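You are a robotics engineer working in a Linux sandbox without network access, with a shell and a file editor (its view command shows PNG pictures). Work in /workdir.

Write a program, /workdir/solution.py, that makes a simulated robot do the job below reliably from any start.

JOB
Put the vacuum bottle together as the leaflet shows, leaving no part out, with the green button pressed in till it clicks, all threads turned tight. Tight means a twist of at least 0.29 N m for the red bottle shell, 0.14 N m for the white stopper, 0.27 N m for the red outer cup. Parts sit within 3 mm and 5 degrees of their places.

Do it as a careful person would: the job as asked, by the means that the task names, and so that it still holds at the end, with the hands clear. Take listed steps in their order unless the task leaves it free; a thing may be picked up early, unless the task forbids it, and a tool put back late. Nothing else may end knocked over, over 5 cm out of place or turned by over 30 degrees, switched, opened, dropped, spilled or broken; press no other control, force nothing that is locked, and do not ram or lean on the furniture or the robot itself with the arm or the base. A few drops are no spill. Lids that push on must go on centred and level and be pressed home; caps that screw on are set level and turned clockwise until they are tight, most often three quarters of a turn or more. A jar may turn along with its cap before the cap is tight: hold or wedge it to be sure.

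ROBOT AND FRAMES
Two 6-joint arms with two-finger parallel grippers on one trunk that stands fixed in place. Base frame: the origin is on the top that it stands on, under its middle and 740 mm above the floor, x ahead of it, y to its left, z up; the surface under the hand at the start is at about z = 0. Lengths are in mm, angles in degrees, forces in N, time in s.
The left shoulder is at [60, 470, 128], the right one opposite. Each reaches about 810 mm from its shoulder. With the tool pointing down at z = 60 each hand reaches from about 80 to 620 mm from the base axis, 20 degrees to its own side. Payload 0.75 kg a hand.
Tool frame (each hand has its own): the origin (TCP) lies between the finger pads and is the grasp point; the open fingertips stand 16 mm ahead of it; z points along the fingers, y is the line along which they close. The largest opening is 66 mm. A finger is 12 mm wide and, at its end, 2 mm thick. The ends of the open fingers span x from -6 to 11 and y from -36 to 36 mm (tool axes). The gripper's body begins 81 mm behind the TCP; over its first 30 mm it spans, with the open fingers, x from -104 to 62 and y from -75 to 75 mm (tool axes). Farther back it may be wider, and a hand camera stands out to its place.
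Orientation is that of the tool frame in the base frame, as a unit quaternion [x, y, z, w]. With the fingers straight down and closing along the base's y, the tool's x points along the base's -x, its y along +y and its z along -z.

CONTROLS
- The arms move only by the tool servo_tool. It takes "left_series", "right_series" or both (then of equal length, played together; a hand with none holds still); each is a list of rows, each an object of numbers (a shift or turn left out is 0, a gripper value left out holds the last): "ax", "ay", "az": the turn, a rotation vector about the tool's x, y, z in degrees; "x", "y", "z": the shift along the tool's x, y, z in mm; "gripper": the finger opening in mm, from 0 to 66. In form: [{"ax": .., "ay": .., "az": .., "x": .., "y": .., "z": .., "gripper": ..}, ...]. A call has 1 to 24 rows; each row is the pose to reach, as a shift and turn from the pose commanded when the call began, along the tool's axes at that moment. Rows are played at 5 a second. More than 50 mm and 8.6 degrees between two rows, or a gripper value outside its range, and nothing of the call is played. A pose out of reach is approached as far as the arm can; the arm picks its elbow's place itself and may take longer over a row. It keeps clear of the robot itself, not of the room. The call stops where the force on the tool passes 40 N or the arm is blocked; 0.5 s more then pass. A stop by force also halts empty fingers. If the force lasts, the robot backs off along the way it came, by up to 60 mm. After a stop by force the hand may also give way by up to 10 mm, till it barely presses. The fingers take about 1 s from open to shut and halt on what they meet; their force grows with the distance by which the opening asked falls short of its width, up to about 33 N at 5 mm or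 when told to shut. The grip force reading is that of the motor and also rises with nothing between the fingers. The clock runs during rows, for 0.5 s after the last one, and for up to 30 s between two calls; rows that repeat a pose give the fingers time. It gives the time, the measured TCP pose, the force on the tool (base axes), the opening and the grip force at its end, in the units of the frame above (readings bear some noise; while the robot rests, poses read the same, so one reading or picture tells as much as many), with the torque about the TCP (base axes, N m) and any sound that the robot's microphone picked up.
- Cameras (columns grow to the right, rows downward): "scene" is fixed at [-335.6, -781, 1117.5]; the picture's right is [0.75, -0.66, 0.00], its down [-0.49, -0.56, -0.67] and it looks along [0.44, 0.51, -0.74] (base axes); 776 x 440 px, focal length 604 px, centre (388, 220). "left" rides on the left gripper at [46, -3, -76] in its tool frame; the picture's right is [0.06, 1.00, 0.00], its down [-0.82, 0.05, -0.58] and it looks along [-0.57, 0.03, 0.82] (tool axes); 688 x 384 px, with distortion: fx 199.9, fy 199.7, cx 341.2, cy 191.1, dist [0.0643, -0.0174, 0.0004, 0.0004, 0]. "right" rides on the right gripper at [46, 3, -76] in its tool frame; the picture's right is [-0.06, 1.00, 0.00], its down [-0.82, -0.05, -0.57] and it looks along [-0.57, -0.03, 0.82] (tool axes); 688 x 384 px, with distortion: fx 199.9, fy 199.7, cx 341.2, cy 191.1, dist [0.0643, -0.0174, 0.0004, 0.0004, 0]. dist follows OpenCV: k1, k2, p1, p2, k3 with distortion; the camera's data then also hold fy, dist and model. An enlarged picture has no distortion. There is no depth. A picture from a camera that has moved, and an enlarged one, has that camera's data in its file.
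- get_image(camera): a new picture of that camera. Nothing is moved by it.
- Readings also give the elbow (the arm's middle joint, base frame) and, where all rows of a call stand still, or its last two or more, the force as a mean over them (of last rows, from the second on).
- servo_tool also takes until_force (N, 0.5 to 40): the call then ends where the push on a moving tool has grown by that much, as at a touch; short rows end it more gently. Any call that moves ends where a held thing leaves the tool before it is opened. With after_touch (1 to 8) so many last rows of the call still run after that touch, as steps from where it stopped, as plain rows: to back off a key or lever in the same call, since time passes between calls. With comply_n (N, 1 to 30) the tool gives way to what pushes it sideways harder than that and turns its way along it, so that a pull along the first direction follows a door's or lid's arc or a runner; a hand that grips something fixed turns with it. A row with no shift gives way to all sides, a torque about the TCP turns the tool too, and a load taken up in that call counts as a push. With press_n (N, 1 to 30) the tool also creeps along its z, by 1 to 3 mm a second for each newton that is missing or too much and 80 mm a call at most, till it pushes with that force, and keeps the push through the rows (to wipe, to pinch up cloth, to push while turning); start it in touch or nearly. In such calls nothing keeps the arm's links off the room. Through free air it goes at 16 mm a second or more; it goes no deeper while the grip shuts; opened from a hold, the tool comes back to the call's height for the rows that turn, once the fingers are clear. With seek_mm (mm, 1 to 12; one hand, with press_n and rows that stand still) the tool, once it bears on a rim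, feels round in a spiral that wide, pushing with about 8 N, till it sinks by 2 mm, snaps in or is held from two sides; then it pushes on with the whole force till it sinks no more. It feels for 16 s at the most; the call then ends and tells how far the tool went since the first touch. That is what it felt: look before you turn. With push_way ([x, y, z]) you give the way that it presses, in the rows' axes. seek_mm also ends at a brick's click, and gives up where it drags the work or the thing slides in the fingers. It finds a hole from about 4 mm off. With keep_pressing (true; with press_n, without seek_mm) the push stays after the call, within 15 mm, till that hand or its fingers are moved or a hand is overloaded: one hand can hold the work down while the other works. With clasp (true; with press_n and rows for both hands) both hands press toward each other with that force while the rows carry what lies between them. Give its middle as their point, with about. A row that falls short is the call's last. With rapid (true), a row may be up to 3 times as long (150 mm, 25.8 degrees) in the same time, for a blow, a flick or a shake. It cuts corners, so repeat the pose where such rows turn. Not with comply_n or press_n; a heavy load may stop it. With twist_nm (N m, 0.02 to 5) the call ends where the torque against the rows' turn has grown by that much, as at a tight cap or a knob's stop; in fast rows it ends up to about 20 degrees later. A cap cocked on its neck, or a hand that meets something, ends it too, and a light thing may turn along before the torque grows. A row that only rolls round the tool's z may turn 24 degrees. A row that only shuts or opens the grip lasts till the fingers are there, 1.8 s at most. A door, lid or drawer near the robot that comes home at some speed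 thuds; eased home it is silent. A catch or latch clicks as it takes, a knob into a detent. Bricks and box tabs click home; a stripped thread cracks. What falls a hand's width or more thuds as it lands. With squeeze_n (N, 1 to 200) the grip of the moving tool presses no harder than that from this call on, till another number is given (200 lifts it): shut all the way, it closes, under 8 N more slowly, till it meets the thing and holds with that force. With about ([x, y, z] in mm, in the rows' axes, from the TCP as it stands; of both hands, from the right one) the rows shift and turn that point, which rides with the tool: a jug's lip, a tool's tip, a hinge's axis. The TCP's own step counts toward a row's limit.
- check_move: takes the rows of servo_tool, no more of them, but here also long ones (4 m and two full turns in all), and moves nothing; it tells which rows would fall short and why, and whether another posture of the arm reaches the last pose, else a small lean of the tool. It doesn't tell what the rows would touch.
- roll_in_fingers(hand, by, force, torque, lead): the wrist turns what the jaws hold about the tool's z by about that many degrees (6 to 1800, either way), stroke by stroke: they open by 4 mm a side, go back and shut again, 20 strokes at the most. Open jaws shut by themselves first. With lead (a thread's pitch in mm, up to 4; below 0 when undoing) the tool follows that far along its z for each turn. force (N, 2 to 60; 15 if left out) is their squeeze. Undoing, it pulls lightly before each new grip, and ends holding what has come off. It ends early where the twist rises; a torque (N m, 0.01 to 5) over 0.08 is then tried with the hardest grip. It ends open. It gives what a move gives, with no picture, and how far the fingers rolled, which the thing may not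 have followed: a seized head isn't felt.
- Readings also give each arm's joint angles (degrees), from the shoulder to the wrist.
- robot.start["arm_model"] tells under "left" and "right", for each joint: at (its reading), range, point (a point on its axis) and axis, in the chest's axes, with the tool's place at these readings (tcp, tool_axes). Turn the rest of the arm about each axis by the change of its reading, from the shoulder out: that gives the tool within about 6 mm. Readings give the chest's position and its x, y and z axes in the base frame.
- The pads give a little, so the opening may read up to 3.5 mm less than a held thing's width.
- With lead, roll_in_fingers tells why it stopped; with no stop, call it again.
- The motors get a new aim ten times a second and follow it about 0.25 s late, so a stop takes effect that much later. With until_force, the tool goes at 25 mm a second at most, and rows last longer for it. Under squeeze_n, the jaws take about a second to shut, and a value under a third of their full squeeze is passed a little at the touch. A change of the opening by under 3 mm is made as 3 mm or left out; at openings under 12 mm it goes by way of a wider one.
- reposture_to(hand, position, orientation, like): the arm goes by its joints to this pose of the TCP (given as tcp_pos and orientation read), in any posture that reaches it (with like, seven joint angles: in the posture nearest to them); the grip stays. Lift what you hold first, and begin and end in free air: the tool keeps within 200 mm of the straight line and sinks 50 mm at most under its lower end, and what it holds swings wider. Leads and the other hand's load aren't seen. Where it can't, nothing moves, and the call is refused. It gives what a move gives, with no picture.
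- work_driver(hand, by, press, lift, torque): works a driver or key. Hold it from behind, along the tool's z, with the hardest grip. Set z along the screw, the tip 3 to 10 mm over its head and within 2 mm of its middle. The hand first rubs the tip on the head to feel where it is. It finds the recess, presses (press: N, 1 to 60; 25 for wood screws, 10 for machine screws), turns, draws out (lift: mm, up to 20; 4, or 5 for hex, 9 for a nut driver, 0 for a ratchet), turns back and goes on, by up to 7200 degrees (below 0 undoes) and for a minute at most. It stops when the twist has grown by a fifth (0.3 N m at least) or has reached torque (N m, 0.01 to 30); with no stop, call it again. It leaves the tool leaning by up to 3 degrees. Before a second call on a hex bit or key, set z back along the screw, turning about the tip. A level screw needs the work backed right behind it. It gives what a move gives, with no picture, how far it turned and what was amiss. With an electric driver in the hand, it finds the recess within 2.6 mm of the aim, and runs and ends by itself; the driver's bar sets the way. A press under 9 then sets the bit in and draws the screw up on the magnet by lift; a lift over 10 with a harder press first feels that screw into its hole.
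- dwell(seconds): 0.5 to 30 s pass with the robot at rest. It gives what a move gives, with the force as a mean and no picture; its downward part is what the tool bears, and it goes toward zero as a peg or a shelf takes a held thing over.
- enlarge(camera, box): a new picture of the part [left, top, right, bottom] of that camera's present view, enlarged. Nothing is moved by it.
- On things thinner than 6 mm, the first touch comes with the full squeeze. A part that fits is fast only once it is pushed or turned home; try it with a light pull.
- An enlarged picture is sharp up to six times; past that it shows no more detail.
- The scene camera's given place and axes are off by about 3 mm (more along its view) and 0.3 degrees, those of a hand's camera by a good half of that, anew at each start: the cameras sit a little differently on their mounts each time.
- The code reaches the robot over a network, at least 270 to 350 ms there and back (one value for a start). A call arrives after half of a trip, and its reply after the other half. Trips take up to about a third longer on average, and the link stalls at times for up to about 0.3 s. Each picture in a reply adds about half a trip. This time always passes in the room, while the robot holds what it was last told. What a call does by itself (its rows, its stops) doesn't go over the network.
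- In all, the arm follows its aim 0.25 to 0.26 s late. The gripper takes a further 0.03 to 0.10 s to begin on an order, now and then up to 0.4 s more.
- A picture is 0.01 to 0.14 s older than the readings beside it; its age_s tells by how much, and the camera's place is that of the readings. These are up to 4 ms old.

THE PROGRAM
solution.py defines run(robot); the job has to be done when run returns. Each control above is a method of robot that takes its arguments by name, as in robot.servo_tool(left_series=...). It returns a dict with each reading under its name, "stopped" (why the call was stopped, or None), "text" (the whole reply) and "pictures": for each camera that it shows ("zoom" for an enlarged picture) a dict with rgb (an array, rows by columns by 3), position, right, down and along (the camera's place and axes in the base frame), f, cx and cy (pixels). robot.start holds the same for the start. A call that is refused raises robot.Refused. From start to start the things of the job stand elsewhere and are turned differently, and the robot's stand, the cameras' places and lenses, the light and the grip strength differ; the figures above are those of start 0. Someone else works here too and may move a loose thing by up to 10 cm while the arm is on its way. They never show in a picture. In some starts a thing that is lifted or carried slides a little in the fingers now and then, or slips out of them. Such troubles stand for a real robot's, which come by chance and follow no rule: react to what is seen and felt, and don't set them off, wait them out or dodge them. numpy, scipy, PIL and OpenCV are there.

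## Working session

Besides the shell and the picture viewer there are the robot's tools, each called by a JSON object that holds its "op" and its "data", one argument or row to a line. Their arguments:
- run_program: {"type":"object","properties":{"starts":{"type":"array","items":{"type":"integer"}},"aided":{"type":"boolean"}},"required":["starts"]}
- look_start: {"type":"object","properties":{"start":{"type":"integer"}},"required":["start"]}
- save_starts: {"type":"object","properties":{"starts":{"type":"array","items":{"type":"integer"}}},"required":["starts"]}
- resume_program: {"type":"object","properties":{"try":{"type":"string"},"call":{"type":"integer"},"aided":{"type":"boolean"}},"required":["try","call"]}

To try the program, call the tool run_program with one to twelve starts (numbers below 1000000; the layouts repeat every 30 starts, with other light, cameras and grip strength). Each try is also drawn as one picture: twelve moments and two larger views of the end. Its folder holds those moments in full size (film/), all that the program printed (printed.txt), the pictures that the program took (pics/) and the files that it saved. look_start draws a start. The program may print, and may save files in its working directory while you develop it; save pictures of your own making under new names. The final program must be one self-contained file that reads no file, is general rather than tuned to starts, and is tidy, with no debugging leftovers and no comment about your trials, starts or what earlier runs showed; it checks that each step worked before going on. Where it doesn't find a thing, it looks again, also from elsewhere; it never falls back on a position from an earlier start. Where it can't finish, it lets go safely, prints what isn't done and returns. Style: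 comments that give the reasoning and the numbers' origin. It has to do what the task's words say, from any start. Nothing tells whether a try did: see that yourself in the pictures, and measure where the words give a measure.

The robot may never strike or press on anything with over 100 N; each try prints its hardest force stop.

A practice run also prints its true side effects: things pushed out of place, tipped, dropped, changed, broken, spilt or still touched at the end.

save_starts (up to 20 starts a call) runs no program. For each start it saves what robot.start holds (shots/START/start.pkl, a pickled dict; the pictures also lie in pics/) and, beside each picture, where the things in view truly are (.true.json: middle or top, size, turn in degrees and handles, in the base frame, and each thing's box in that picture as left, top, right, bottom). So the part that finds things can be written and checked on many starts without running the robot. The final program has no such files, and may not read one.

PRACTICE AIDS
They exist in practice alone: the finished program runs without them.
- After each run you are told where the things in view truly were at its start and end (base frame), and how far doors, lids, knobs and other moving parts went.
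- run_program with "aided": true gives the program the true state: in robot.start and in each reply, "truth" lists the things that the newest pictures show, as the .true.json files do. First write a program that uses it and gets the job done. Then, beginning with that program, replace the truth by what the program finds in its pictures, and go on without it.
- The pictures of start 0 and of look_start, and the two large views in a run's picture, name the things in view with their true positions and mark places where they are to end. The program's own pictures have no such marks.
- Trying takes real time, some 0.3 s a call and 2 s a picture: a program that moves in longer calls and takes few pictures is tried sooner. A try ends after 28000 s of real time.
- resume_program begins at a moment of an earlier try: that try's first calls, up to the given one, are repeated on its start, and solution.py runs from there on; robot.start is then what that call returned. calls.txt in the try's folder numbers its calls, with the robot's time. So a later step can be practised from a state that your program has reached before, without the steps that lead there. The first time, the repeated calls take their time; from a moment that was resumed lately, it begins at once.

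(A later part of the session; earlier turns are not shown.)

```bash
cd /workdir && cat src/40_view.py src/50_belief.py
```

```text
# ---------------------------------------------------------------------------------------------
# Pictures, and the fit of a shape's edges to them. All of it is in the camera's frame.

# Colours as they were measured in pictures that show the board's wood as WOOD: the direction in RGB,
# how many degrees it may be off, and the range of lengths from shade to light.
WOOD = np.array([96, 72, 52])
COLOURS = {
    'wood': ((73, 55, 40), 2.0, 40, 190), 'table': ((49, 66, 57), 2.0, 50, 240),
    'red': ((95, 25, 19), 5.5, 30, 200), 'orange': ((88, 43, 20), 4.5, 45, 240),
    'yellow': ((79, 59, 19), 4.5, 55, 280), 'green': ((42, 77, 48), 4.0, 40, 200),
    'white': ((60, 58, 55), 2.5, 85, 450), 'cream': ((64, 59, 49), 2.2, 85, 420),
    'metal': ((60, 58, 55), 4.0, 0, 250), 'dark': ((60, 57, 56), 3.5, 0, 100),
    'mirror': ((59, 60, 54), 12, 0, 450),
}


class View:
    DIRECTIONS = 8

    def __init__(self, camera, picture, gain=1):
        self.camera, self.gain = camera, gain
        self.rgb = picture['rgb']
        self.focal = picture['f']
        self.centre = np.array([picture['cx'], picture['cy']]) - 0.5
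        self.size = np.array(self.rgb.shape[1::-1])
        # In logarithms an edge is as strong in shade as in light; the 20 damps the grain of dark parts.
        self.log = np.log(cv2.GaussianBlur(self.rgb.astype(np.float32), (0, 0), 0.8) + 20)
        self.edge_maps, self.tints = None, {}

    def project(self, points):
        return self.centre + self.focal * points[..., :2] / np.maximum(points[..., 2:], 1e-3)

    def rays(self, pixels):
        return unit(np.c_[(pixels - self.centre) / self.focal, np.ones(len(pixels))])

    def contains(self, pixels, border=3):
        return ((pixels > border) & (pixels < self.size - 1 - border)).all(-1)

    def cells(self, pixels):
        """Row and column of the nearest pixels."""
        return tuple(np.clip(pixels[..., i] + 0.5, 0, self.size[i] - 1).astype(np.intp) for i in (1, 0))

    def evidence(self, colour, pixels):
        """Near 1 where pixels have a colour, near -1 where they show wood or table instead, else near 0."""
        if colour not in self.tints:
            shown = (np.exp(self.log[::2, ::2]) - 19.5) * self.gain
            light = length(shown)
            weights = []
            for direction, tolerance, darkest, lightest in map(COLOURS.get, dict.fromkeys((colour, 'wood', 'table'))):
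                angle = np.arccos(np.clip(shown @ unit(np.array(direction)) / light, -1, 1))
                width = np.hypot(tolerance * DEG, 1.5 / light)  # the grain is about 1.5 levels
                beyond = np.log(np.clip(light, darkest, lightest) / light) / 0.15
                weights.append(np.exp(-0.5 * (angle / width) ** 2 - 0.5 * beyond ** 2) * 3 * DEG / width)
            self.tints[colour] = (weights[0] - sum(weights[1:])) / (sum(weights) + 0.03)
        rows, columns = self.cells(pixels)
        return self.tints[colour][rows // 2, columns // 2] * self.contains(pixels, 0)

    def edge_likeness(self, pixels, normals, tolerance):
        """Near 1 where an edge runs close by in the right direction, near 0 in clutter or blank."""
        if self.edge_maps is None:
            smooth = cv2.GaussianBlur(self.log, (0, 0), 0.9)
            dx, dy = (cv2.Sobel(smooth, cv2.CV_32F, *order) * 250 for order in ((1, 0), (0, 1)))
            grain = np.median(np.hypot(dx, dy).max(2))
            level = max(50, 3.5 * grain)
            found = cv2.Canny(dx.astype(np.int16), dy.astype(np.int16), 0.6 * level, level, L2gradient=True) > 0
            doubled = np.arctan2(2 * (dx * dy).sum(2), (dx * dx - dy * dy).sum(2))
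            self.edge_maps = np.array([
                cv2.distanceTransform(np.uint8(~(found & (np.cos(doubled - angle) > np.cos(36 * DEG)))), cv2.DIST_L2, 3)
                for angle in np.arange(self.DIRECTIONS) * 2 * np.pi / self.DIRECTIONS]).clip(0, 999)
        way = np.round(np.arctan2(normals[:, 1], normals[:, 0]) * self.DIRECTIONS / np.pi).astype(int)
        rows, columns = self.cells(pixels)
        along, across = (np.exp(-0.5 * (self.edge_maps[(way + k) % self.DIRECTIONS, rows, columns] / tolerance) ** 2)
                         for k in (0, self.DIRECTIONS // 2))
        return (along - 0.4 * across) * self.contains(pixels)

    def crossings(self, pixels, normals, span):
        """Offsets and weights of the five strongest edges that cross each normal within the span."""
        steps = np.arange(-span - 2, span + 3)[:, None]
        colours = 0
        for sideways in (-1.5, 0, 1.5):
            at = np.float32((pixels + sideways * normals[:, ::-1] * [1, -1])[:, None] + steps * normals[:, None])
            colours += cv2.remap(self.log, at[..., 0], at[..., 1], cv2.INTER_LINEAR, borderMode=cv2.BORDER_REPLICATE)
        slope = length(colours[:, 2:] - colours[:, :-2]) / 6
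        before, here, after = slope[:, :-2], slope[:, 1:-1], slope[:, 2:]
        peaks = np.where((here > before) & (here >= after), here, 0)
        best = np.argsort(-peaks, 1)[:, :5]
        before, after, peaks = (np.take_along_axis(a, best, 1) for a in (before, after, peaks))
        offsets = best - span + np.clip(0.5 * (before - after) / np.minimum(before - 2 * peaks + after, -1e-9), -.5, .5)
        return offsets, peaks ** 2 / (peaks ** 2 + 0.04 ** 2)  # a step of 4 % a pixel counts half


def unhidden(points, pieces, slack=1.0):
    """Which points the camera sees past the pieces."""
    ways = length(points)
    seen = np.ones(len(points), bool)
    for shape, pose in pieces:
        seen &= shape.pierce(inverse(pose)[:3, 3], points / ways[:, None] @ pose[:3, :3]) > ways - slack
    return seen


def silhouette(view, shape, pose):
    """Points on the near side of a shape, evenly spread over its image, and the area of each."""
    pixels = view.project(carry(pose, shape.skin))
    low, high = (np.clip(corner, -0.2 * view.size, 1.2 * view.size) for corner in (pixels.min(0), pixels.max(0)))
    shares = (np.mgrid[:18, :18].reshape(2, -1).T + 0.5) / 18
    rays = view.rays(low + shares * (high - low))
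    ways = shape.pierce(inverse(pose)[:3, 3], rays @ pose[:3, :3])
    return (rays * ways[:, None].clip(0, 1e6))[ways < np.inf], np.prod(high - low) / len(shares)


class Edges:
    """The edges that a view would show of some pieces, at about every fourth pixel."""

    def __init__(self, view, pieces, screens):
        found = []
        for shape, pose in pieces:
            step = 4 * length(carry(pose, shape.middle)) / view.focal
            points, directions = shape.edges(inverse(pose)[:3, 3], np.clip(step, shape.reach / 40, shape.reach / 6))
            found.append(np.c_[carry(pose, points), directions @ pose[:3, :3].T])
        found = np.concatenate(found)
        found = found[unhidden(found[:, :3], pieces, 0.6)]
        whole = len(found)
        found = found[(found[:, 2] > 10) & view.contains(view.project(found[:, :3]))]
        found = found[unhidden(found[:, :3], screens)]
        self.share = len(found) / max(whole, 1)
        self.view, self.pieces, self.points = view, pieces, found[:, :3]
        self.pixels = view.project(self.points)
        self.normals = unit(view.project(self.points + 0.05 * found[:, 3:]) - self.pixels)[:, ::-1] * [1, -1]

    def __len__(self):
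        return len(self.points)

    def flow(self, pivot):
        """How each point's pixel moves with a twist about the pivot."""
        depth = self.points[:, 2:, None]
        along = np.dstack([np.tile(np.eye(2), (len(self), 1, 1)), -self.points[:, :2, None] / depth])
        along *= self.view.focal / depth
        return np.dstack([along, np.cross((self.points - pivot)[:, None], along)])

    def on_outline(self):
        """Which points border on the background, where an edge can be counted on."""
        free = [unhidden(1e4 * self.view.rays(self.pixels + side * self.normals), self.pieces) for side in (1.5, -1.5)]
        return free[0] != free[1]


class Match:
    """The pose near a guess at which a body's edges lie best on those of a view.

    pieces(pose) gives the body's pieces; doubt is the guess's covariance about the body's pivot.
    """

    FEWEST = 14

    def __init__(self, view, pieces, pivot, guess, doubt, screens):
        self.pose, self.quality, self.share, self.merit = guess, 0, 0, -np.inf
        edges = Edges(view, pieces(guess), screens)
        if len(edges) < self.FEWEST:
            return
        self.share = edges.share
        twist = self.search(edges, carry(guess, pivot), doubt)
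        for span, widths in ((7, (2.5, 2, 1.5)), (5, (1.5, 1.2, 1)), (3, (1, 0.8, 0.8))):
            self.pose = twisted(guess, twist, pivot)
            edges = Edges(view, pieces(self.pose), screens)
            if len(edges) < self.FEWEST:
                return
            offsets, strengths = view.crossings(edges.pixels, edges.normals, span)
            rows = np.einsum('ni,nij->nj', edges.normals, edges.flow(carry(self.pose, pivot)))
            step = np.zeros(6)
            for width in widths:  # each point is drawn to its edges by their nearness, ever more choosily
                pulls = strengths * np.exp(-0.5 * ((offsets - (rows @ step)[:, None]) / width) ** 2)
                total = pulls.sum(1)
                weights = total / (total + 0.3) / width ** 2
                information = rows.T * weights @ rows
                gradient = rows.T @ (weights * (pulls * offsets).sum(1) / (total + 1e-12))
                step = np.linalg.solve(np.eye(6) + doubt @ information, doubt @ gradient - twist)
            twist = twist + step
        self.pose = twisted(self.pose, step, pivot)
        self.edges, self.share, self.support = edges, edges.share, pulls.max(1)
        outline = edges.on_outline()
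        self.quality = (self.support @ (0.15 + outline)) / (0.15 + outline).sum()
        self.merit = (self.support - 0.2 - 0.2 * outline).sum()  # tells poses of one shape apart
        # Neighbouring points err alike, so all of them count as 12 that are good to half a pixel
        # and to the 0.2 mm of the outlines.
        error = np.hypot(0.5, 0.2 * view.focal / np.median(length(edges.points)))
        trust = min(12, len(edges) / 4) / len(edges) * (width / error) ** 2
        self.information, self.gradient = trust * information, trust * (gradient - information @ step)

    @staticmethod
    def search(edges, pivot, doubt):
        """Tries random twists within the doubt, in ever narrower rounds about the best."""
        values, vectors = np.linalg.eigh(doubt)
        root = vectors * np.sqrt(np.maximum(values, 0))
        some = slice(None, None, len(edges) // 120 + 1)
        flow = edges.flow(pivot)[some] @ root
        squares, ways = np.linalg.eigh(np.einsum('nij,nik->jk', flow, flow) / len(flow))
        root, flow, sways = root @ ways, flow @ ways, np.sqrt(np.maximum(squares, 1e-9))
        best, scope = np.zeros(6), sways.max()
        random = np.random.default_rng(0)
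        while scope > 0.9:
            tries = best + random.normal(size=(900, 6)) * np.minimum(1.5 * scope / sways, 1.2) * (sways > scope / 8)
            tries[0] = best
            pixels = edges.pixels[some] + (flow @ tries.T).transpose(2, 0, 1)
            scores = edges.view.edge_likeness(pixels, edges.normals[some], max(1.2, scope / 3)).mean(1)
            best, scope = tries[np.argmax(scores - 0.004 * (tries ** 2).sum(1))], scope / 2.5
        return root @ best
# ---------------------------------------------------------------------------------------------
# What is believed about the room: one Kalman filter over the joints' errors and the bodies' poses.

def camera_pose(picture):
    u, _, v = np.linalg.svd(np.array([picture['right'], picture['down'], picture['along']]).T)
    pose = shift(picture['position'])
    pose[:3, :3] = u @ v
    return pose


class Body:
    def __init__(self, shape, pivot, index):
        self.shape, self.pivot = shape, pivot
        self.cells = slice(index, index + 6)  # its twist about the pivot, in the parent's axes
        self.parent = None  # a side for that hand, another body, or None for the room
        self.pose = np.eye(4)  # in the parent's frame
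        self.known = False


class Belief:
    # A joint's true angle is its reading plus a lasting error of some degrees, plus a passing one
    # that changes with posture and load.
    LASTING = np.array([1.0, 1.8, 2.2, 2.5, 2.5, 2.5]) * DEG
    PASSING = np.array([0.2, 0.3, 0.3, 0.35, 0.35, 0.35]) * DEG
    POSTURE_CHANGE = 40 * DEG  # over this much joint travel the passing error is a new one

    def __init__(self, start):
        self.errors = {side: slice(12 * i, 12 * i + 12) for i, side in enumerate(SIDES)}
        self.offsets = np.zeros(24)
        shapes = {'scene camera': None, 'left camera': None, 'right camera': None, 'board': BOARD, **PARTS}
        self.bodies = {name: Body(shape, getattr(shape, 'centre', np.zeros(3)), 24 + 6 * i)
                       for i, (name, shape) in enumerate(shapes.items())}
        self.covariance = np.zeros((24 + 6 * len(shapes),) * 2)
        self.covariance[:24, :24] = np.diag(np.tile(np.r_[self.LASTING, self.PASSING], 2) ** 2)
        self.joints, self.opening = {}, {}
        self.read(start)
        # The tolerances of the cameras' mounts are those that the robot's data give.
        self.put('scene camera', camera_pose(start['pictures']['scene']), spread(4, 0.35))
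        self.mounts = {side: [] for side in SIDES}
        for side in SIDES:
            self.read_camera(side, start['pictures'][side])
            self.put(side + ' camera', self.mounts[side][0], spread(2, 0.2), side)

    def read(self, reply):
        for side in SIDES:
            joints = np.delete(reply[side + '_joint angles'], 2) * READING_SIGN[side] * DEG
            # The angles come in tenths of a degree; the finer reading of the TCP sharpens them.
            tcp = np.array(reply[side + '_tcp_pos'])
            rows = joint_twists(side, joints, tcp)[:3]
            miss = tcp - tool_pose(side, joints)[:3, 3]
            self.note_joints(side, joints + rows.T @ np.linalg.solve(rows @ rows.T + 1e4 * np.eye(3), miss))
            self.opening[side] = reply[side + '_width']

    def read_camera(self, side, picture):
        """A hand's picture tells the arm's readings at its moment, given the mean mount so far."""
        mounts = self.mounts[side]
        mounts.append(inverse(tool_pose(side, self.joints[side])) @ camera_pose(picture))
        mount = twisted(mounts[0], np.median([twist_between(mounts[0], m) for m in mounts], 0), np.zeros(3))
        tool = camera_pose(picture) @ inverse(mount)
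        miss = twist_between(tool_pose(side, self.joints[side]), tool)
        rows = joint_twists(side, self.joints[side], tool[:3, 3]) * np.repeat([1, 200], 3)[:, None]
        change = np.linalg.solve(rows.T @ rows + 400 * np.eye(6), rows.T @ (miss * np.repeat([1, 200], 3)))
        self.note_joints(side, self.joints[side] + change)

    def note_joints(self, side, joints):
        travel = length(joints - self.joints.get(side, joints))
        if travel > 0.3 * DEG:
            self.unsettle(side, np.exp(-(travel + 1.5 * DEG) / self.POSTURE_CHANGE))
        self.joints[side] = joints

    def unsettle(self, side, kept):
        """Lets the passing error of an arm fade to the share kept, and a new one take its place."""
        cells = np.arange(6) + self.errors[side].start + 6
        self.offsets[cells] *= kept
        self.covariance[cells] *= kept
        self.covariance[:, cells] *= kept
        self.covariance[cells, cells] += (1 - kept ** 2) * self.PASSING ** 2

    def joint_error(self, side):
        return self.offsets[self.errors[side]].reshape(2, 6).sum(0)

    def true_joints(self, side):
        return self.joints[side] + self.joint_error(side)

    def knows(self, name):
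        return name not in self.bodies or self.bodies[name].known and self.knows(self.bodies[name].parent)

    def locate(self, name):
        if name is None:
            return np.eye(4)
        if name in SIDES:
            return tool_pose(name, self.true_joints(name))
        return self.locate(self.bodies[name].parent) @ self.bodies[name].pose

    def relative(self, name, frame):
        return inverse(self.locate(frame)) @ self.locate(name)

    def centre(self, name):
        return carry(self.locate(name), self.bodies[name].pivot)

    def sensitivity(self, name):
        """The twist of a frame about the room's origin for each entry of the state."""
        rows = np.zeros((6, len(self.covariance)))
        if name in SIDES:
            rows[:, self.errors[name]] = np.tile(joint_twists(name, self.true_joints(name)), 2)
        elif name is not None:
            body = self.bodies[name]
            rows = self.sensitivity(body.parent)
            rows[:, body.cells] = np.linalg.inv(transfer(self.locate(body.parent)[:3, :3], self.centre(name)))
        return rows

    def pivot(self, name):
        return FINGERTIP if name in SIDES else self.bodies[name].pivot

    def relative_sensitivity(self, name, frame):
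        """The same for a body's twist about its pivot, against another frame and in that one's axes."""
        to_frame = transfer(self.locate(frame)[:3, :3], carry(self.locate(name), self.pivot(name)))
        return to_frame @ (self.sensitivity(name) - self.sensitivity(frame))

    def doubt(self, name, frame):
        rows = self.relative_sensitivity(name, frame)
        return rows @ self.covariance @ rows.T

    def put(self, name, pose, doubt, parent=None):
        """Sets a body's pose in its parent's frame, regardless of what was believed before."""
        body = self.bodies[name]
        body.pose, body.parent, body.known = pose, parent, True
        self.covariance[body.cells] = self.covariance[:, body.cells] = 0
        self.loosen(name, doubt)

    def forget(self, name):
        self.bodies[name].known, self.bodies[name].parent = False, None

    def loosen(self, name, doubt):
        cells = self.bodies[name].cells
        self.covariance[cells, cells] += doubt

    def attach(self, name, parent):
        """From now on the body moves with another parent."""
        body = self.bodies[name]
        change = np.eye(len(self.covariance))
        change[body.cells] = self.relative_sensitivity(name, parent)
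        self.covariance = change @ self.covariance @ change.T
        body.pose, body.parent = self.relative(name, parent), parent

    def fuse(self, name, frame, pose, information, gradient=np.zeros(6)):
        """Takes in a measured pose of a body in a frame; a few rounds deal with large turns."""
        total = np.zeros(len(self.covariance))
        for _ in range(3):
            rows = self.relative_sensitivity(name, frame)
            miss = twist_between(self.relative(name, frame), pose, self.pivot(name))
            gain = self.covariance @ rows.T @ np.linalg.inv(np.eye(6) + information @ rows @ self.covariance @ rows.T)
            step = gain @ (gradient + information @ (miss + rows @ total)) - total
            total += step
            self.offsets += step[:24]
            for body in self.bodies.values():
                body.pose = twisted(body.pose, step[body.cells], body.pivot)
        self.covariance -= gain @ information @ rows @ self.covariance
        self.covariance = (self.covariance + self.covariance.T) / 2

    def assume(self, name, frame, pose, doubt):
        """Takes in what contact tells about a body's pose in a frame."""
        self.fuse(name, frame, pose, np.linalg.inv(doubt))

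    def robot_pieces(self, side):
        return ([(PEDESTAL, shift(SHOULDER[side]))]
                + arm_pieces(side, self.true_joints(side), self.opening[side]))

    def body_pieces(self, without=()):
        return [(body.shape, self.locate(name)) for name, body in self.bodies.items()
                if body.shape and self.knows(name) and name not in without]

    def screens(self, camera, without=()):
        """All that may hide something from a camera, in its frame."""
        pieces = self.body_pieces(['board', *without]) + [(MAST, np.eye(4))]
        if self.knows('board') and 'board' not in without:
            pieces.append((NESTS, self.locate('board')))
        for side in SIDES:
            arm = self.robot_pieces(side)
            if camera == side + ' camera':  # its own housing is behind it
                arm = arm[:-3] if side in without else arm[:-3] + arm[-2:]
            pieces += arm
        into = inverse(self.locate(camera))
        return [(shape, into @ pose) for shape, pose in pieces]

    def match(self, view, name):
        """Fits a body, or the fingers of the camera's own hand, to a view."""
        if name in SIDES:
            def pieces(pose):
                return hand_pieces(pose, self.opening[name])[1:]
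        else:
            def pieces(pose):
                return [(self.bodies[name].shape, pose)]
        guess, doubt = self.relative(name, view.camera), self.doubt(name, view.camera)
        match = Match(view, pieces, self.pivot(name), guess, doubt, self.screens(view.camera, [name]))
        match.surprise = 0
        if match.quality:  # by how many standard deviations the fit differs from the belief
            pull = match.gradient + match.information @ twist_between(guess, match.pose, self.pivot(name))
            step = np.linalg.solve(np.eye(6) + doubt @ match.information, doubt @ pull)
            match.surprise = np.sqrt(abs(step @ np.linalg.solve(doubt + 1e-12 * np.eye(6), step)))
        return match

    def tint(self, view, name):
        """The share of a part that a view should show, and the evidence of its colour there."""
        points, _ = silhouette(view, PARTS[name], self.relative(name, view.camera))
        seen = view.contains(view.project(points)) & unhidden(points, self.screens(view.camera, [name]))
        evidence = view.evidence(PARTS[name].colour, view.project(points[seen]))
        return seen.sum() / max(len(seen), 1), evidence.sum() / (len(evidence) + 3)

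    def accept(self, view, name, match):
        self.fuse(name, view.camera, match.pose, match.information, match.gradient)
```

```bash
cd /workdir && cat src/60_motion.py src/65_plan.py
```

```text
# ---------------------------------------------------------------------------------------------
# Moving the arms. Goals are true poses; the believed joint errors and the friction are made up for.

class Arms:
    # Each joint is a spring with friction: it sags under a part of the hand's weight, and it only
    # moves once its command leads it by some play, which grows with that weight's lever.
    STIFFNESS = np.array([200, 240, 190, 95, 95, 12]) * 1e3  # N mm per radian
    SAGGING_WEIGHT = np.array([0, 10, 6, 5, 5, 0])  # N
    RUBBING_WEIGHT = np.array([0, 6.5, 5.7, 3, 3, 0])  # N
    IDLE_PLAY = np.array([0.25, 0.02, 0.02, 0.11, 0.11, 0.21]) * DEG
    ROW_SHIFT, ROW_TURN, ROWS = 36, 7 * DEG, 24  # within what servo_tool allows

    def __init__(self, robot, belief):
        self.robot, self.belief = robot, belief
        self.reply = robot.start
        self.aim = dict(belief.joints)  # the last command
        self.adrift = set(SIDES)  # the arms whose last command is known to half a degree only
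        self.bias = {side: np.zeros(6) for side in SIDES}  # the sag beyond what is foreseen

    def call(self, control, **arguments):
        reply = getattr(self.robot, control)(**arguments)
        if control != 'enlarge':
            self.reply = reply
            self.belief.read(reply)
        return reply

    def anchor(self, side):
        """Rows count from the last command, which is unknown at first and after a stop: this gives
        an absolute one."""
        self.aim[side] = self.belief.joints[side] + self.friction(side, self.belief.joints[side])[0]
        pose = tool_pose(side, self.aim[side])
        vector = cv2.Rodrigues(pose[:3, :3])[0].ravel()
        quaternion = np.r_[unit(vector) * np.sin(length(vector) / 2), np.cos(length(vector) / 2)]
        try:
            self.call('reposture_to', hand=side, position=pose[:3, 3].tolist(), orientation=quaternion.tolist(),
                      like=self.reply[side + '_joint angles'])
        except self.robot.Refused:
            return  # the bias takes up the difference
        self.adrift.discard(side)
        self.bias[side] = np.zeros(6)

    def friction(self, side, joints):
        """The middle and the half width of the range in which a command may lead the joints at rest."""
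        lever = joint_twists(side, joints, carry(tool_pose(side, joints), -120 * EZ))[2] / self.STIFFNESS
        return lever * self.SAGGING_WEIGHT, self.IDLE_PLAY + abs(lever) * self.RUBBING_WEIGHT

    def between(self, side, start, end, pace=1.0):
        """Evenly spaced joint angles after start and up to end, close enough to be rows."""
        for count in itertools.count(1):
            steps = np.linspace(start, end, count + 1)
            poses = [tool_pose(side, joints) for joints in steps]
            twists = np.array([twist_between(a, b) for a, b in zip(poses, poses[1:])])
            if (length(twists[:, :3]).max() <= pace * self.ROW_SHIFT and abs(end - start).max() <= count * 10 * DEG
                    and length(twists[:, 3:]).max() <= pace * self.ROW_TURN):
                return list(steps[1:])

    def send(self, side, aims, opening=None, **options):
        """Commands joint angles, one row each. Returns why the robot stopped short, or None."""
        aims = [step for a, b in zip([self.aim[side]] + aims, aims) for step in self.between(side, a, b, 1.15)]
        size = -(-len(aims) // -(-len(aims) // (self.ROWS - 3)))
        for first in range(0, len(aims), size):
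            back = inverse(tool_pose(side, self.aim[side]))
            rows = []
            for self.aim[side] in aims[first:first + size]:
                twist = twist_between(np.eye(4), back @ tool_pose(side, self.aim[side])) / np.repeat([1, DEG], 3)
                rows.append(dict(zip(('x', 'y', 'z', 'ax', 'ay', 'az'), twist.tolist())))
                if opening is not None:
                    rows[-1]['gripper'] = float(opening)
            stopped = self.call('servo_tool', **{side + '_series': rows}, **options)['stopped']
            if stopped:
                self.aim[side] = self.belief.joints[side]  # as the robot does after a stop
                self.adrift.add(side)
                return stopped
        return None

    def follow(self, side, path, push=0, learn=True, **options):
        """Takes an arm through true joint angles, with a downward push in N at each of them."""
        error, last = self.belief.joint_error(side), self.belief.joints[side]
        start, lead, aims = last, np.zeros(6), []
        for joints, force in zip(path, np.broadcast_to(push, len(path))):
            goal = joints - error
            moving = abs(goal - last) > 0.1 * DEG
            lead, last = np.where(moving, np.sign(goal - last), lead), np.where(moving, goal, last)
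            give = -force * joint_twists(side, joints, carry(tool_pose(side, joints), PAD))[2] / self.STIFFNESS
            lead = np.where(abs(give) > 0.1 * DEG, np.sign(give), lead)
            sag, play = self.friction(side, joints)
            aims.append(goal + sag + self.bias[side] + lead * play + give)
        stopped = self.send(side, aims + aims[-1:], **options)
        if learn and not stopped:  # what is left of a short move in free air shows an unforeseen sag
            miss = goal - self.belief.joints[side]
            telling = (lead != 0) & (abs(goal - start).max() < 12 * DEG)
            share = np.where(abs(miss) > 0.3 * DEG, 0.6, 0.25)  # less than that is mostly scatter
            self.bias[side] = np.clip(self.bias[side] + share * miss * telling, -0.9 * DEG, 0.9 * DEG)
        return stopped

    def travel(self, side, stations, pace=1.0, **options):
        if side in self.adrift:
            self.anchor(side)
        stations = [self.belief.true_joints(side)] + list(stations)
        path = [step for a, b in zip(stations, stations[1:]) for step in self.between(side, a, b, pace)]
        self.bias[side] = self.bias[side] / 2
        if self.follow(side, path, **options):
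            raise Setback('the arm was stopped on its way')

    def straight(self, side, goal, step=12, start=None):
        """The joint angles along a straight line of the fingertips."""
        start = self.belief.locate(side) if start is None else start
        twist = twist_between(start, goal, FINGERTIP)
        count = int(max(length(twist[:3]) / step, length(twist[3:]) / (4 * DEG))) + 1
        path = [joints_for(side, twisted(start, twist * (i + 1) / count, FINGERTIP)) for i in range(count)]
        if min(map(leeway, path)) < -5 * DEG:
            raise Setback('the hand cannot reach that far')
        return path

    def line(self, side, goal, step=12, **options):
        if self.follow(side, self.straight(side, goal, step), **options):
            raise Setback('the hand was stopped')

    def settle(self, side, goal, point=FINGERTIP, tolerance=0.8, slack=1.5):
        """Brings a point of the hand to its goal in free air, to within a tolerance sideways and a
        slack in height. The big joints stick and slip by a millimetre's worth, so the last bit is
        left to the wrist."""
        for _ in range(5):
            joints, pose = self.belief.true_joints(side), self.belief.locate(side)
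            miss = twist_between(pose, goal, point)
            if length(miss[:2]) < tolerance and abs(miss[2]) < slack and length(miss[3:]) < 1 * DEG:
                break
            change = joints_for(side, goal) - joints
            if abs(change).max() > 2 * DEG:
                self.line(side, goal, 6)
                continue
            rows = joint_twists(side, joints, carry(pose, point))
            rows, miss = (a / np.array([[0.3, 0.3, slack / 2, 0.5 * DEG, 0.5 * DEG, 1 * DEG]]).T
                          for a in (rows, miss[:, None]))
            options = []  # as few joints as will do: each that moves may miss by a tenth of a degree
            for used in itertools.product((0, 1), repeat=6):
                change = np.linalg.lstsq(rows * used, miss, rcond=None)[0]
                if (abs(change[:, 0]) > 0.1 * DEG).sum() == sum(used):
                    scatter = ((rows * used * 0.13 * DEG) ** 2).sum()
                    options.append((((rows @ change - miss) ** 2).sum() + scatter, change[:, 0]))
            change = min(options, key=lambda option: option[0])[1]
            if not change.any():
                break
            self.follow(side, [joints + change])

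    def grip(self, side, *openings):
        """Moves the fingers alone, a row for each opening; they need two more rows to get there."""
        rows = [{'gripper': float(np.clip(width, 0, FULL_OPENING))} for width in openings + openings[-1:] * 2]
        if self.call('servo_tool', **{side + '_series': rows})['stopped']:
            self.aim[side] = self.belief.joints[side]
            self.adrift.add(side)
            self.call('servo_tool', **{side + '_series': rows[-3:]})
        return self.belief.opening[side]

    def twist(self, side):
        """The torque in N m against a clockwise turn of the hand."""
        return -tool_pose(side, self.belief.joints[side])[:3, 2] @ self.reply[side + '_wrist_torque']
# ---------------------------------------------------------------------------------------------
# Choosing grasps and ways.

class Grip:
    """Where the fingers close on a part: the width there, and the band of heights they may use.

    They close on the part's axis, or on an upright line at some offset from it.
    """

    def __init__(self, width, low, high, offset=(0, 0), soft=False):
        self.width, self.low, self.high, self.offset = width, low, high, offset
        self.opening = min(FULL_OPENING, width + 16)
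        self.shut = width - (3.5 if soft else 9)  # rubber is only dented, so that it stays round

    def pose(self, lean, reverse=False):
        """The hand in the part's frame, leaning about its closing line, as far down as the band allows."""
        # The more the fingers cross the axis, the farther they reach past it, where they are wider.
        depth = 3 + np.clip(self.width / 2 - 5, 0, 8) * np.sin(lean) ** 2
        hand = turn(EY * (np.pi + lean)) @ turn(EZ * np.pi * reverse) @ shift((-PAD[0], 0, depth - FINGERTIP[2]))
        corners = np.array([(x + flare * back, 0, 16 - back) for x, flare in ((-1, -0.36), (8.1, 0.2))
                            for back in (0, depth)])
        height = min(self.low - carry(hand, corners)[:, 2].min(), self.high - 1)
        return shift((*self.offset, height)) @ hand


GRIPS = {
    'cushion': Grip(58, 14, 24, soft=True),
    'liner': Grip(32.8, 126.5, 143),
    'gasket': Grip(4.1, 5, 11, (0, 19)),
    'shell': Grip(49.8, 139, 160),
    'bumper': Grip(4, 20, 30, (0, 46)),
    'ring': Grip(34, 1.5, 7, (44, 0)),
    'strainer': Grip(32, 35.5, 43),
    'stopper': Grip(40, 6, 27),
    'button': Grip(18, 6.5, 13),
    'inner cup': Grip(48, 16, 42),
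    'outer cup': Grip(59, 18, 62),
}
ALL_ROUND = np.arange(0, 360, 15) * DEG
BACK_OFF = 45  # the hand waits this far back from a grasp
GROUND = [(Shape(box((-900, 900), (-1200, 1200), (-50, 0)), step=900), np.eye(4))]


def pressing_pose(point, lean):
    """The hand in a part's frame with the lowest spot of its fingertips on a point."""
    return shift(point) @ turn(EY * (np.pi + lean)) @ shift(4.5 * np.sign(lean) * EX - FINGERTIP)


def strain(joints):
    """How awkward a posture is: a stretched elbow or wrist makes small moves coarse."""
    if leeway(joints) < 0:
        return np.inf
    return (3 * max(0, 1 - (joints[2] - LOWEST[2]) / (35 * DEG)) ** 2
            + 3 * max(0, 1 - leeway(joints) / (15 * DEG)) ** 2 + 0.2 * joints[3] ** 2 + 0.1 * joints[5] ** 2)


class Planner:
    def __init__(self, belief):
        self.belief = belief
        self.random = np.random.default_rng(0)

    def obstacles(self, side, without=(), with_other_arm=True):
        """All but the table and the board."""
        board = self.belief.locate('board')
        pieces = [(shape, board) for shape in (LEAFLET, CLOTH, WALL)] + [(MAST, np.eye(4))]
        pieces += self.belief.body_pieces(['board', *without])
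        pieces += self.belief.robot_pieces(other(side))[:None if with_other_arm else 1]
        return pieces

    def floor(self):
        return GROUND + [(BOARD, self.belief.locate('board'))]

    def gap(self, side, joints, opening, pieces, load=None):
        """The least distance of an arm, and of the points it carries, from the pieces and its own pedestal."""
        arm = arm_pieces(side, joints, opening)
        points = skin_of(arm[1:])
        if load is not None:
            points = np.r_[points, carry(arm[2][1], load)]
        return min(clearance(np.r_[skin_of(arm[:1]), points], pieces),
                   clearance(points, [(PEDESTAL, shift(SHOULDER[side]))]))

    def station_cost(self, side, poses, opening, name, part_pose):
        """The cost of a hand's standing at a part (the first pose) and coming by the other poses."""
        postures = [joints_for(side, pose) for pose in poses]
        hand = hand_pieces(poses[0], opening)
        if (clearance(skin_of(hand[1:]), self.floor()) < 0.3 or clearance(skin_of(hand[:1]), self.floor()) < 8
                or clearance(skin_of(hand[:1]), [(PARTS[name], part_pose)]) < 5):
            return np.inf
        on_stack = [n for n in PARTS if n == 'foot' or self.belief.bodies[n].parent == 'foot']
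        placing = length(part_pose[:2, 3] - self.belief.locate('foot')[:2, 3]) < 5
        pieces = self.obstacles(side, [name] + (on_stack if placing else []), False)
        gap = min(self.gap(side, joints, opening, pieces) for joints in postures)
        if placing:
            stack = [(PARTS[n], self.belief.locate(n)) for n in on_stack if n != name]
            if clearance(skin_of(hand[1:]), stack) < 0.3:
                return np.inf
            gap = min(gap, clearance(skin_of(hand[:1]), stack))
        return np.inf if gap < 2 else 30 / gap - 0.4

    def best_station(self, side, name, base, opening, part_pose, rise, azimuths):
        """The cheapest way to turn a grasp about the axis of a part that is at part_pose and is
        lifted or lowered by rise: (cost, hand in the part's frame)."""
        options = []
        for azimuth in azimuths:
            grasp = turn(EZ * azimuth) @ base
            pose = part_pose @ grasp
            poses = [pose, pose @ shift(-EZ * BACK_OFF), shift(EZ * rise) @ pose]
            postures = np.array([joints_for(side, p) for p in poses])
            if np.ptp(postures, axis=0).max() < 70 * DEG:
                # A closing line that is not level would put one finger under the part.
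                options.append((max(map(strain, postures)) + 20 * pose[2, 1] ** 2, grasp, poses))
        best = (np.inf, None)
        for cost, grasp, poses in sorted(options, key=lambda option: option[0]):
            if cost >= best[0]:
                break
            cost += self.station_cost(side, poses, opening, name, part_pose)
            if cost < best[0]:
                best = (cost, grasp)
        return best

    def route(self, side, goal, opening, held=None):
        """Stations in joint space that lead to the goal with room to spare."""
        start = self.belief.true_joints(side)
        pieces = self.obstacles(side, [held]) + self.floor()
        load = carry(self.belief.relative(held, side), PARTS[held].skin[::3]) if held else None
        ends = [(carry(tool_pose(side, joints), FINGERTIP), self.gap(side, joints, opening, pieces, load))
                for joints in (start, goal)]
        known = {}

        def free(a, b):
            key = (a.tobytes(), b.tobytes())
            if key not in known:
                count = int(abs(b - a) @ [550, 550, 450, 250, 300, 110] / 35) + 2
                known[key] = all(roomy(joints) for joints in self.random.permutation(np.linspace(a, b, count + 1)[1:]))
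            return known[key]

        def roomy(joints):  # 25 mm, but near the ends no more than they have
            tip = carry(tool_pose(side, joints), FINGERTIP)
            needed = min([25] + [gap - 1.5 + 0.1 * length(tip - end) for end, gap in ends])
            return self.gap(side, joints, opening, pieces, load) > needed

        def drawn_in(joints, angle):
            return np.clip(joints + angle * DEG * np.array([0, -1, 0.3, 0, 0.7, 0]), LOWEST, HIGHEST)

        lifts = sorted(itertools.product((0, 12, 25, 45), repeat=2), key=sum)
        tries = [[drawn_in(start, a), drawn_in(goal, b)] for a, b in lifts]
        for _ in range(60):
            a, b = lifts[self.random.integers(len(lifts))]
            middle = drawn_in((start + goal) / 2 + self.random.normal(size=6) * 25 * DEG, 35)
            tries.append([drawn_in(start, a), middle, drawn_in(goal, b)])
        for stations in tries:
            stations = [start] + stations + [goal]
            legs = [(a, b) for a, b in zip(stations, stations[1:]) if length(a - b) > 1e-6]
            if all(free(a, b) for a, b in legs):
                return [b for _, b in legs] or [goal]
        return None
```

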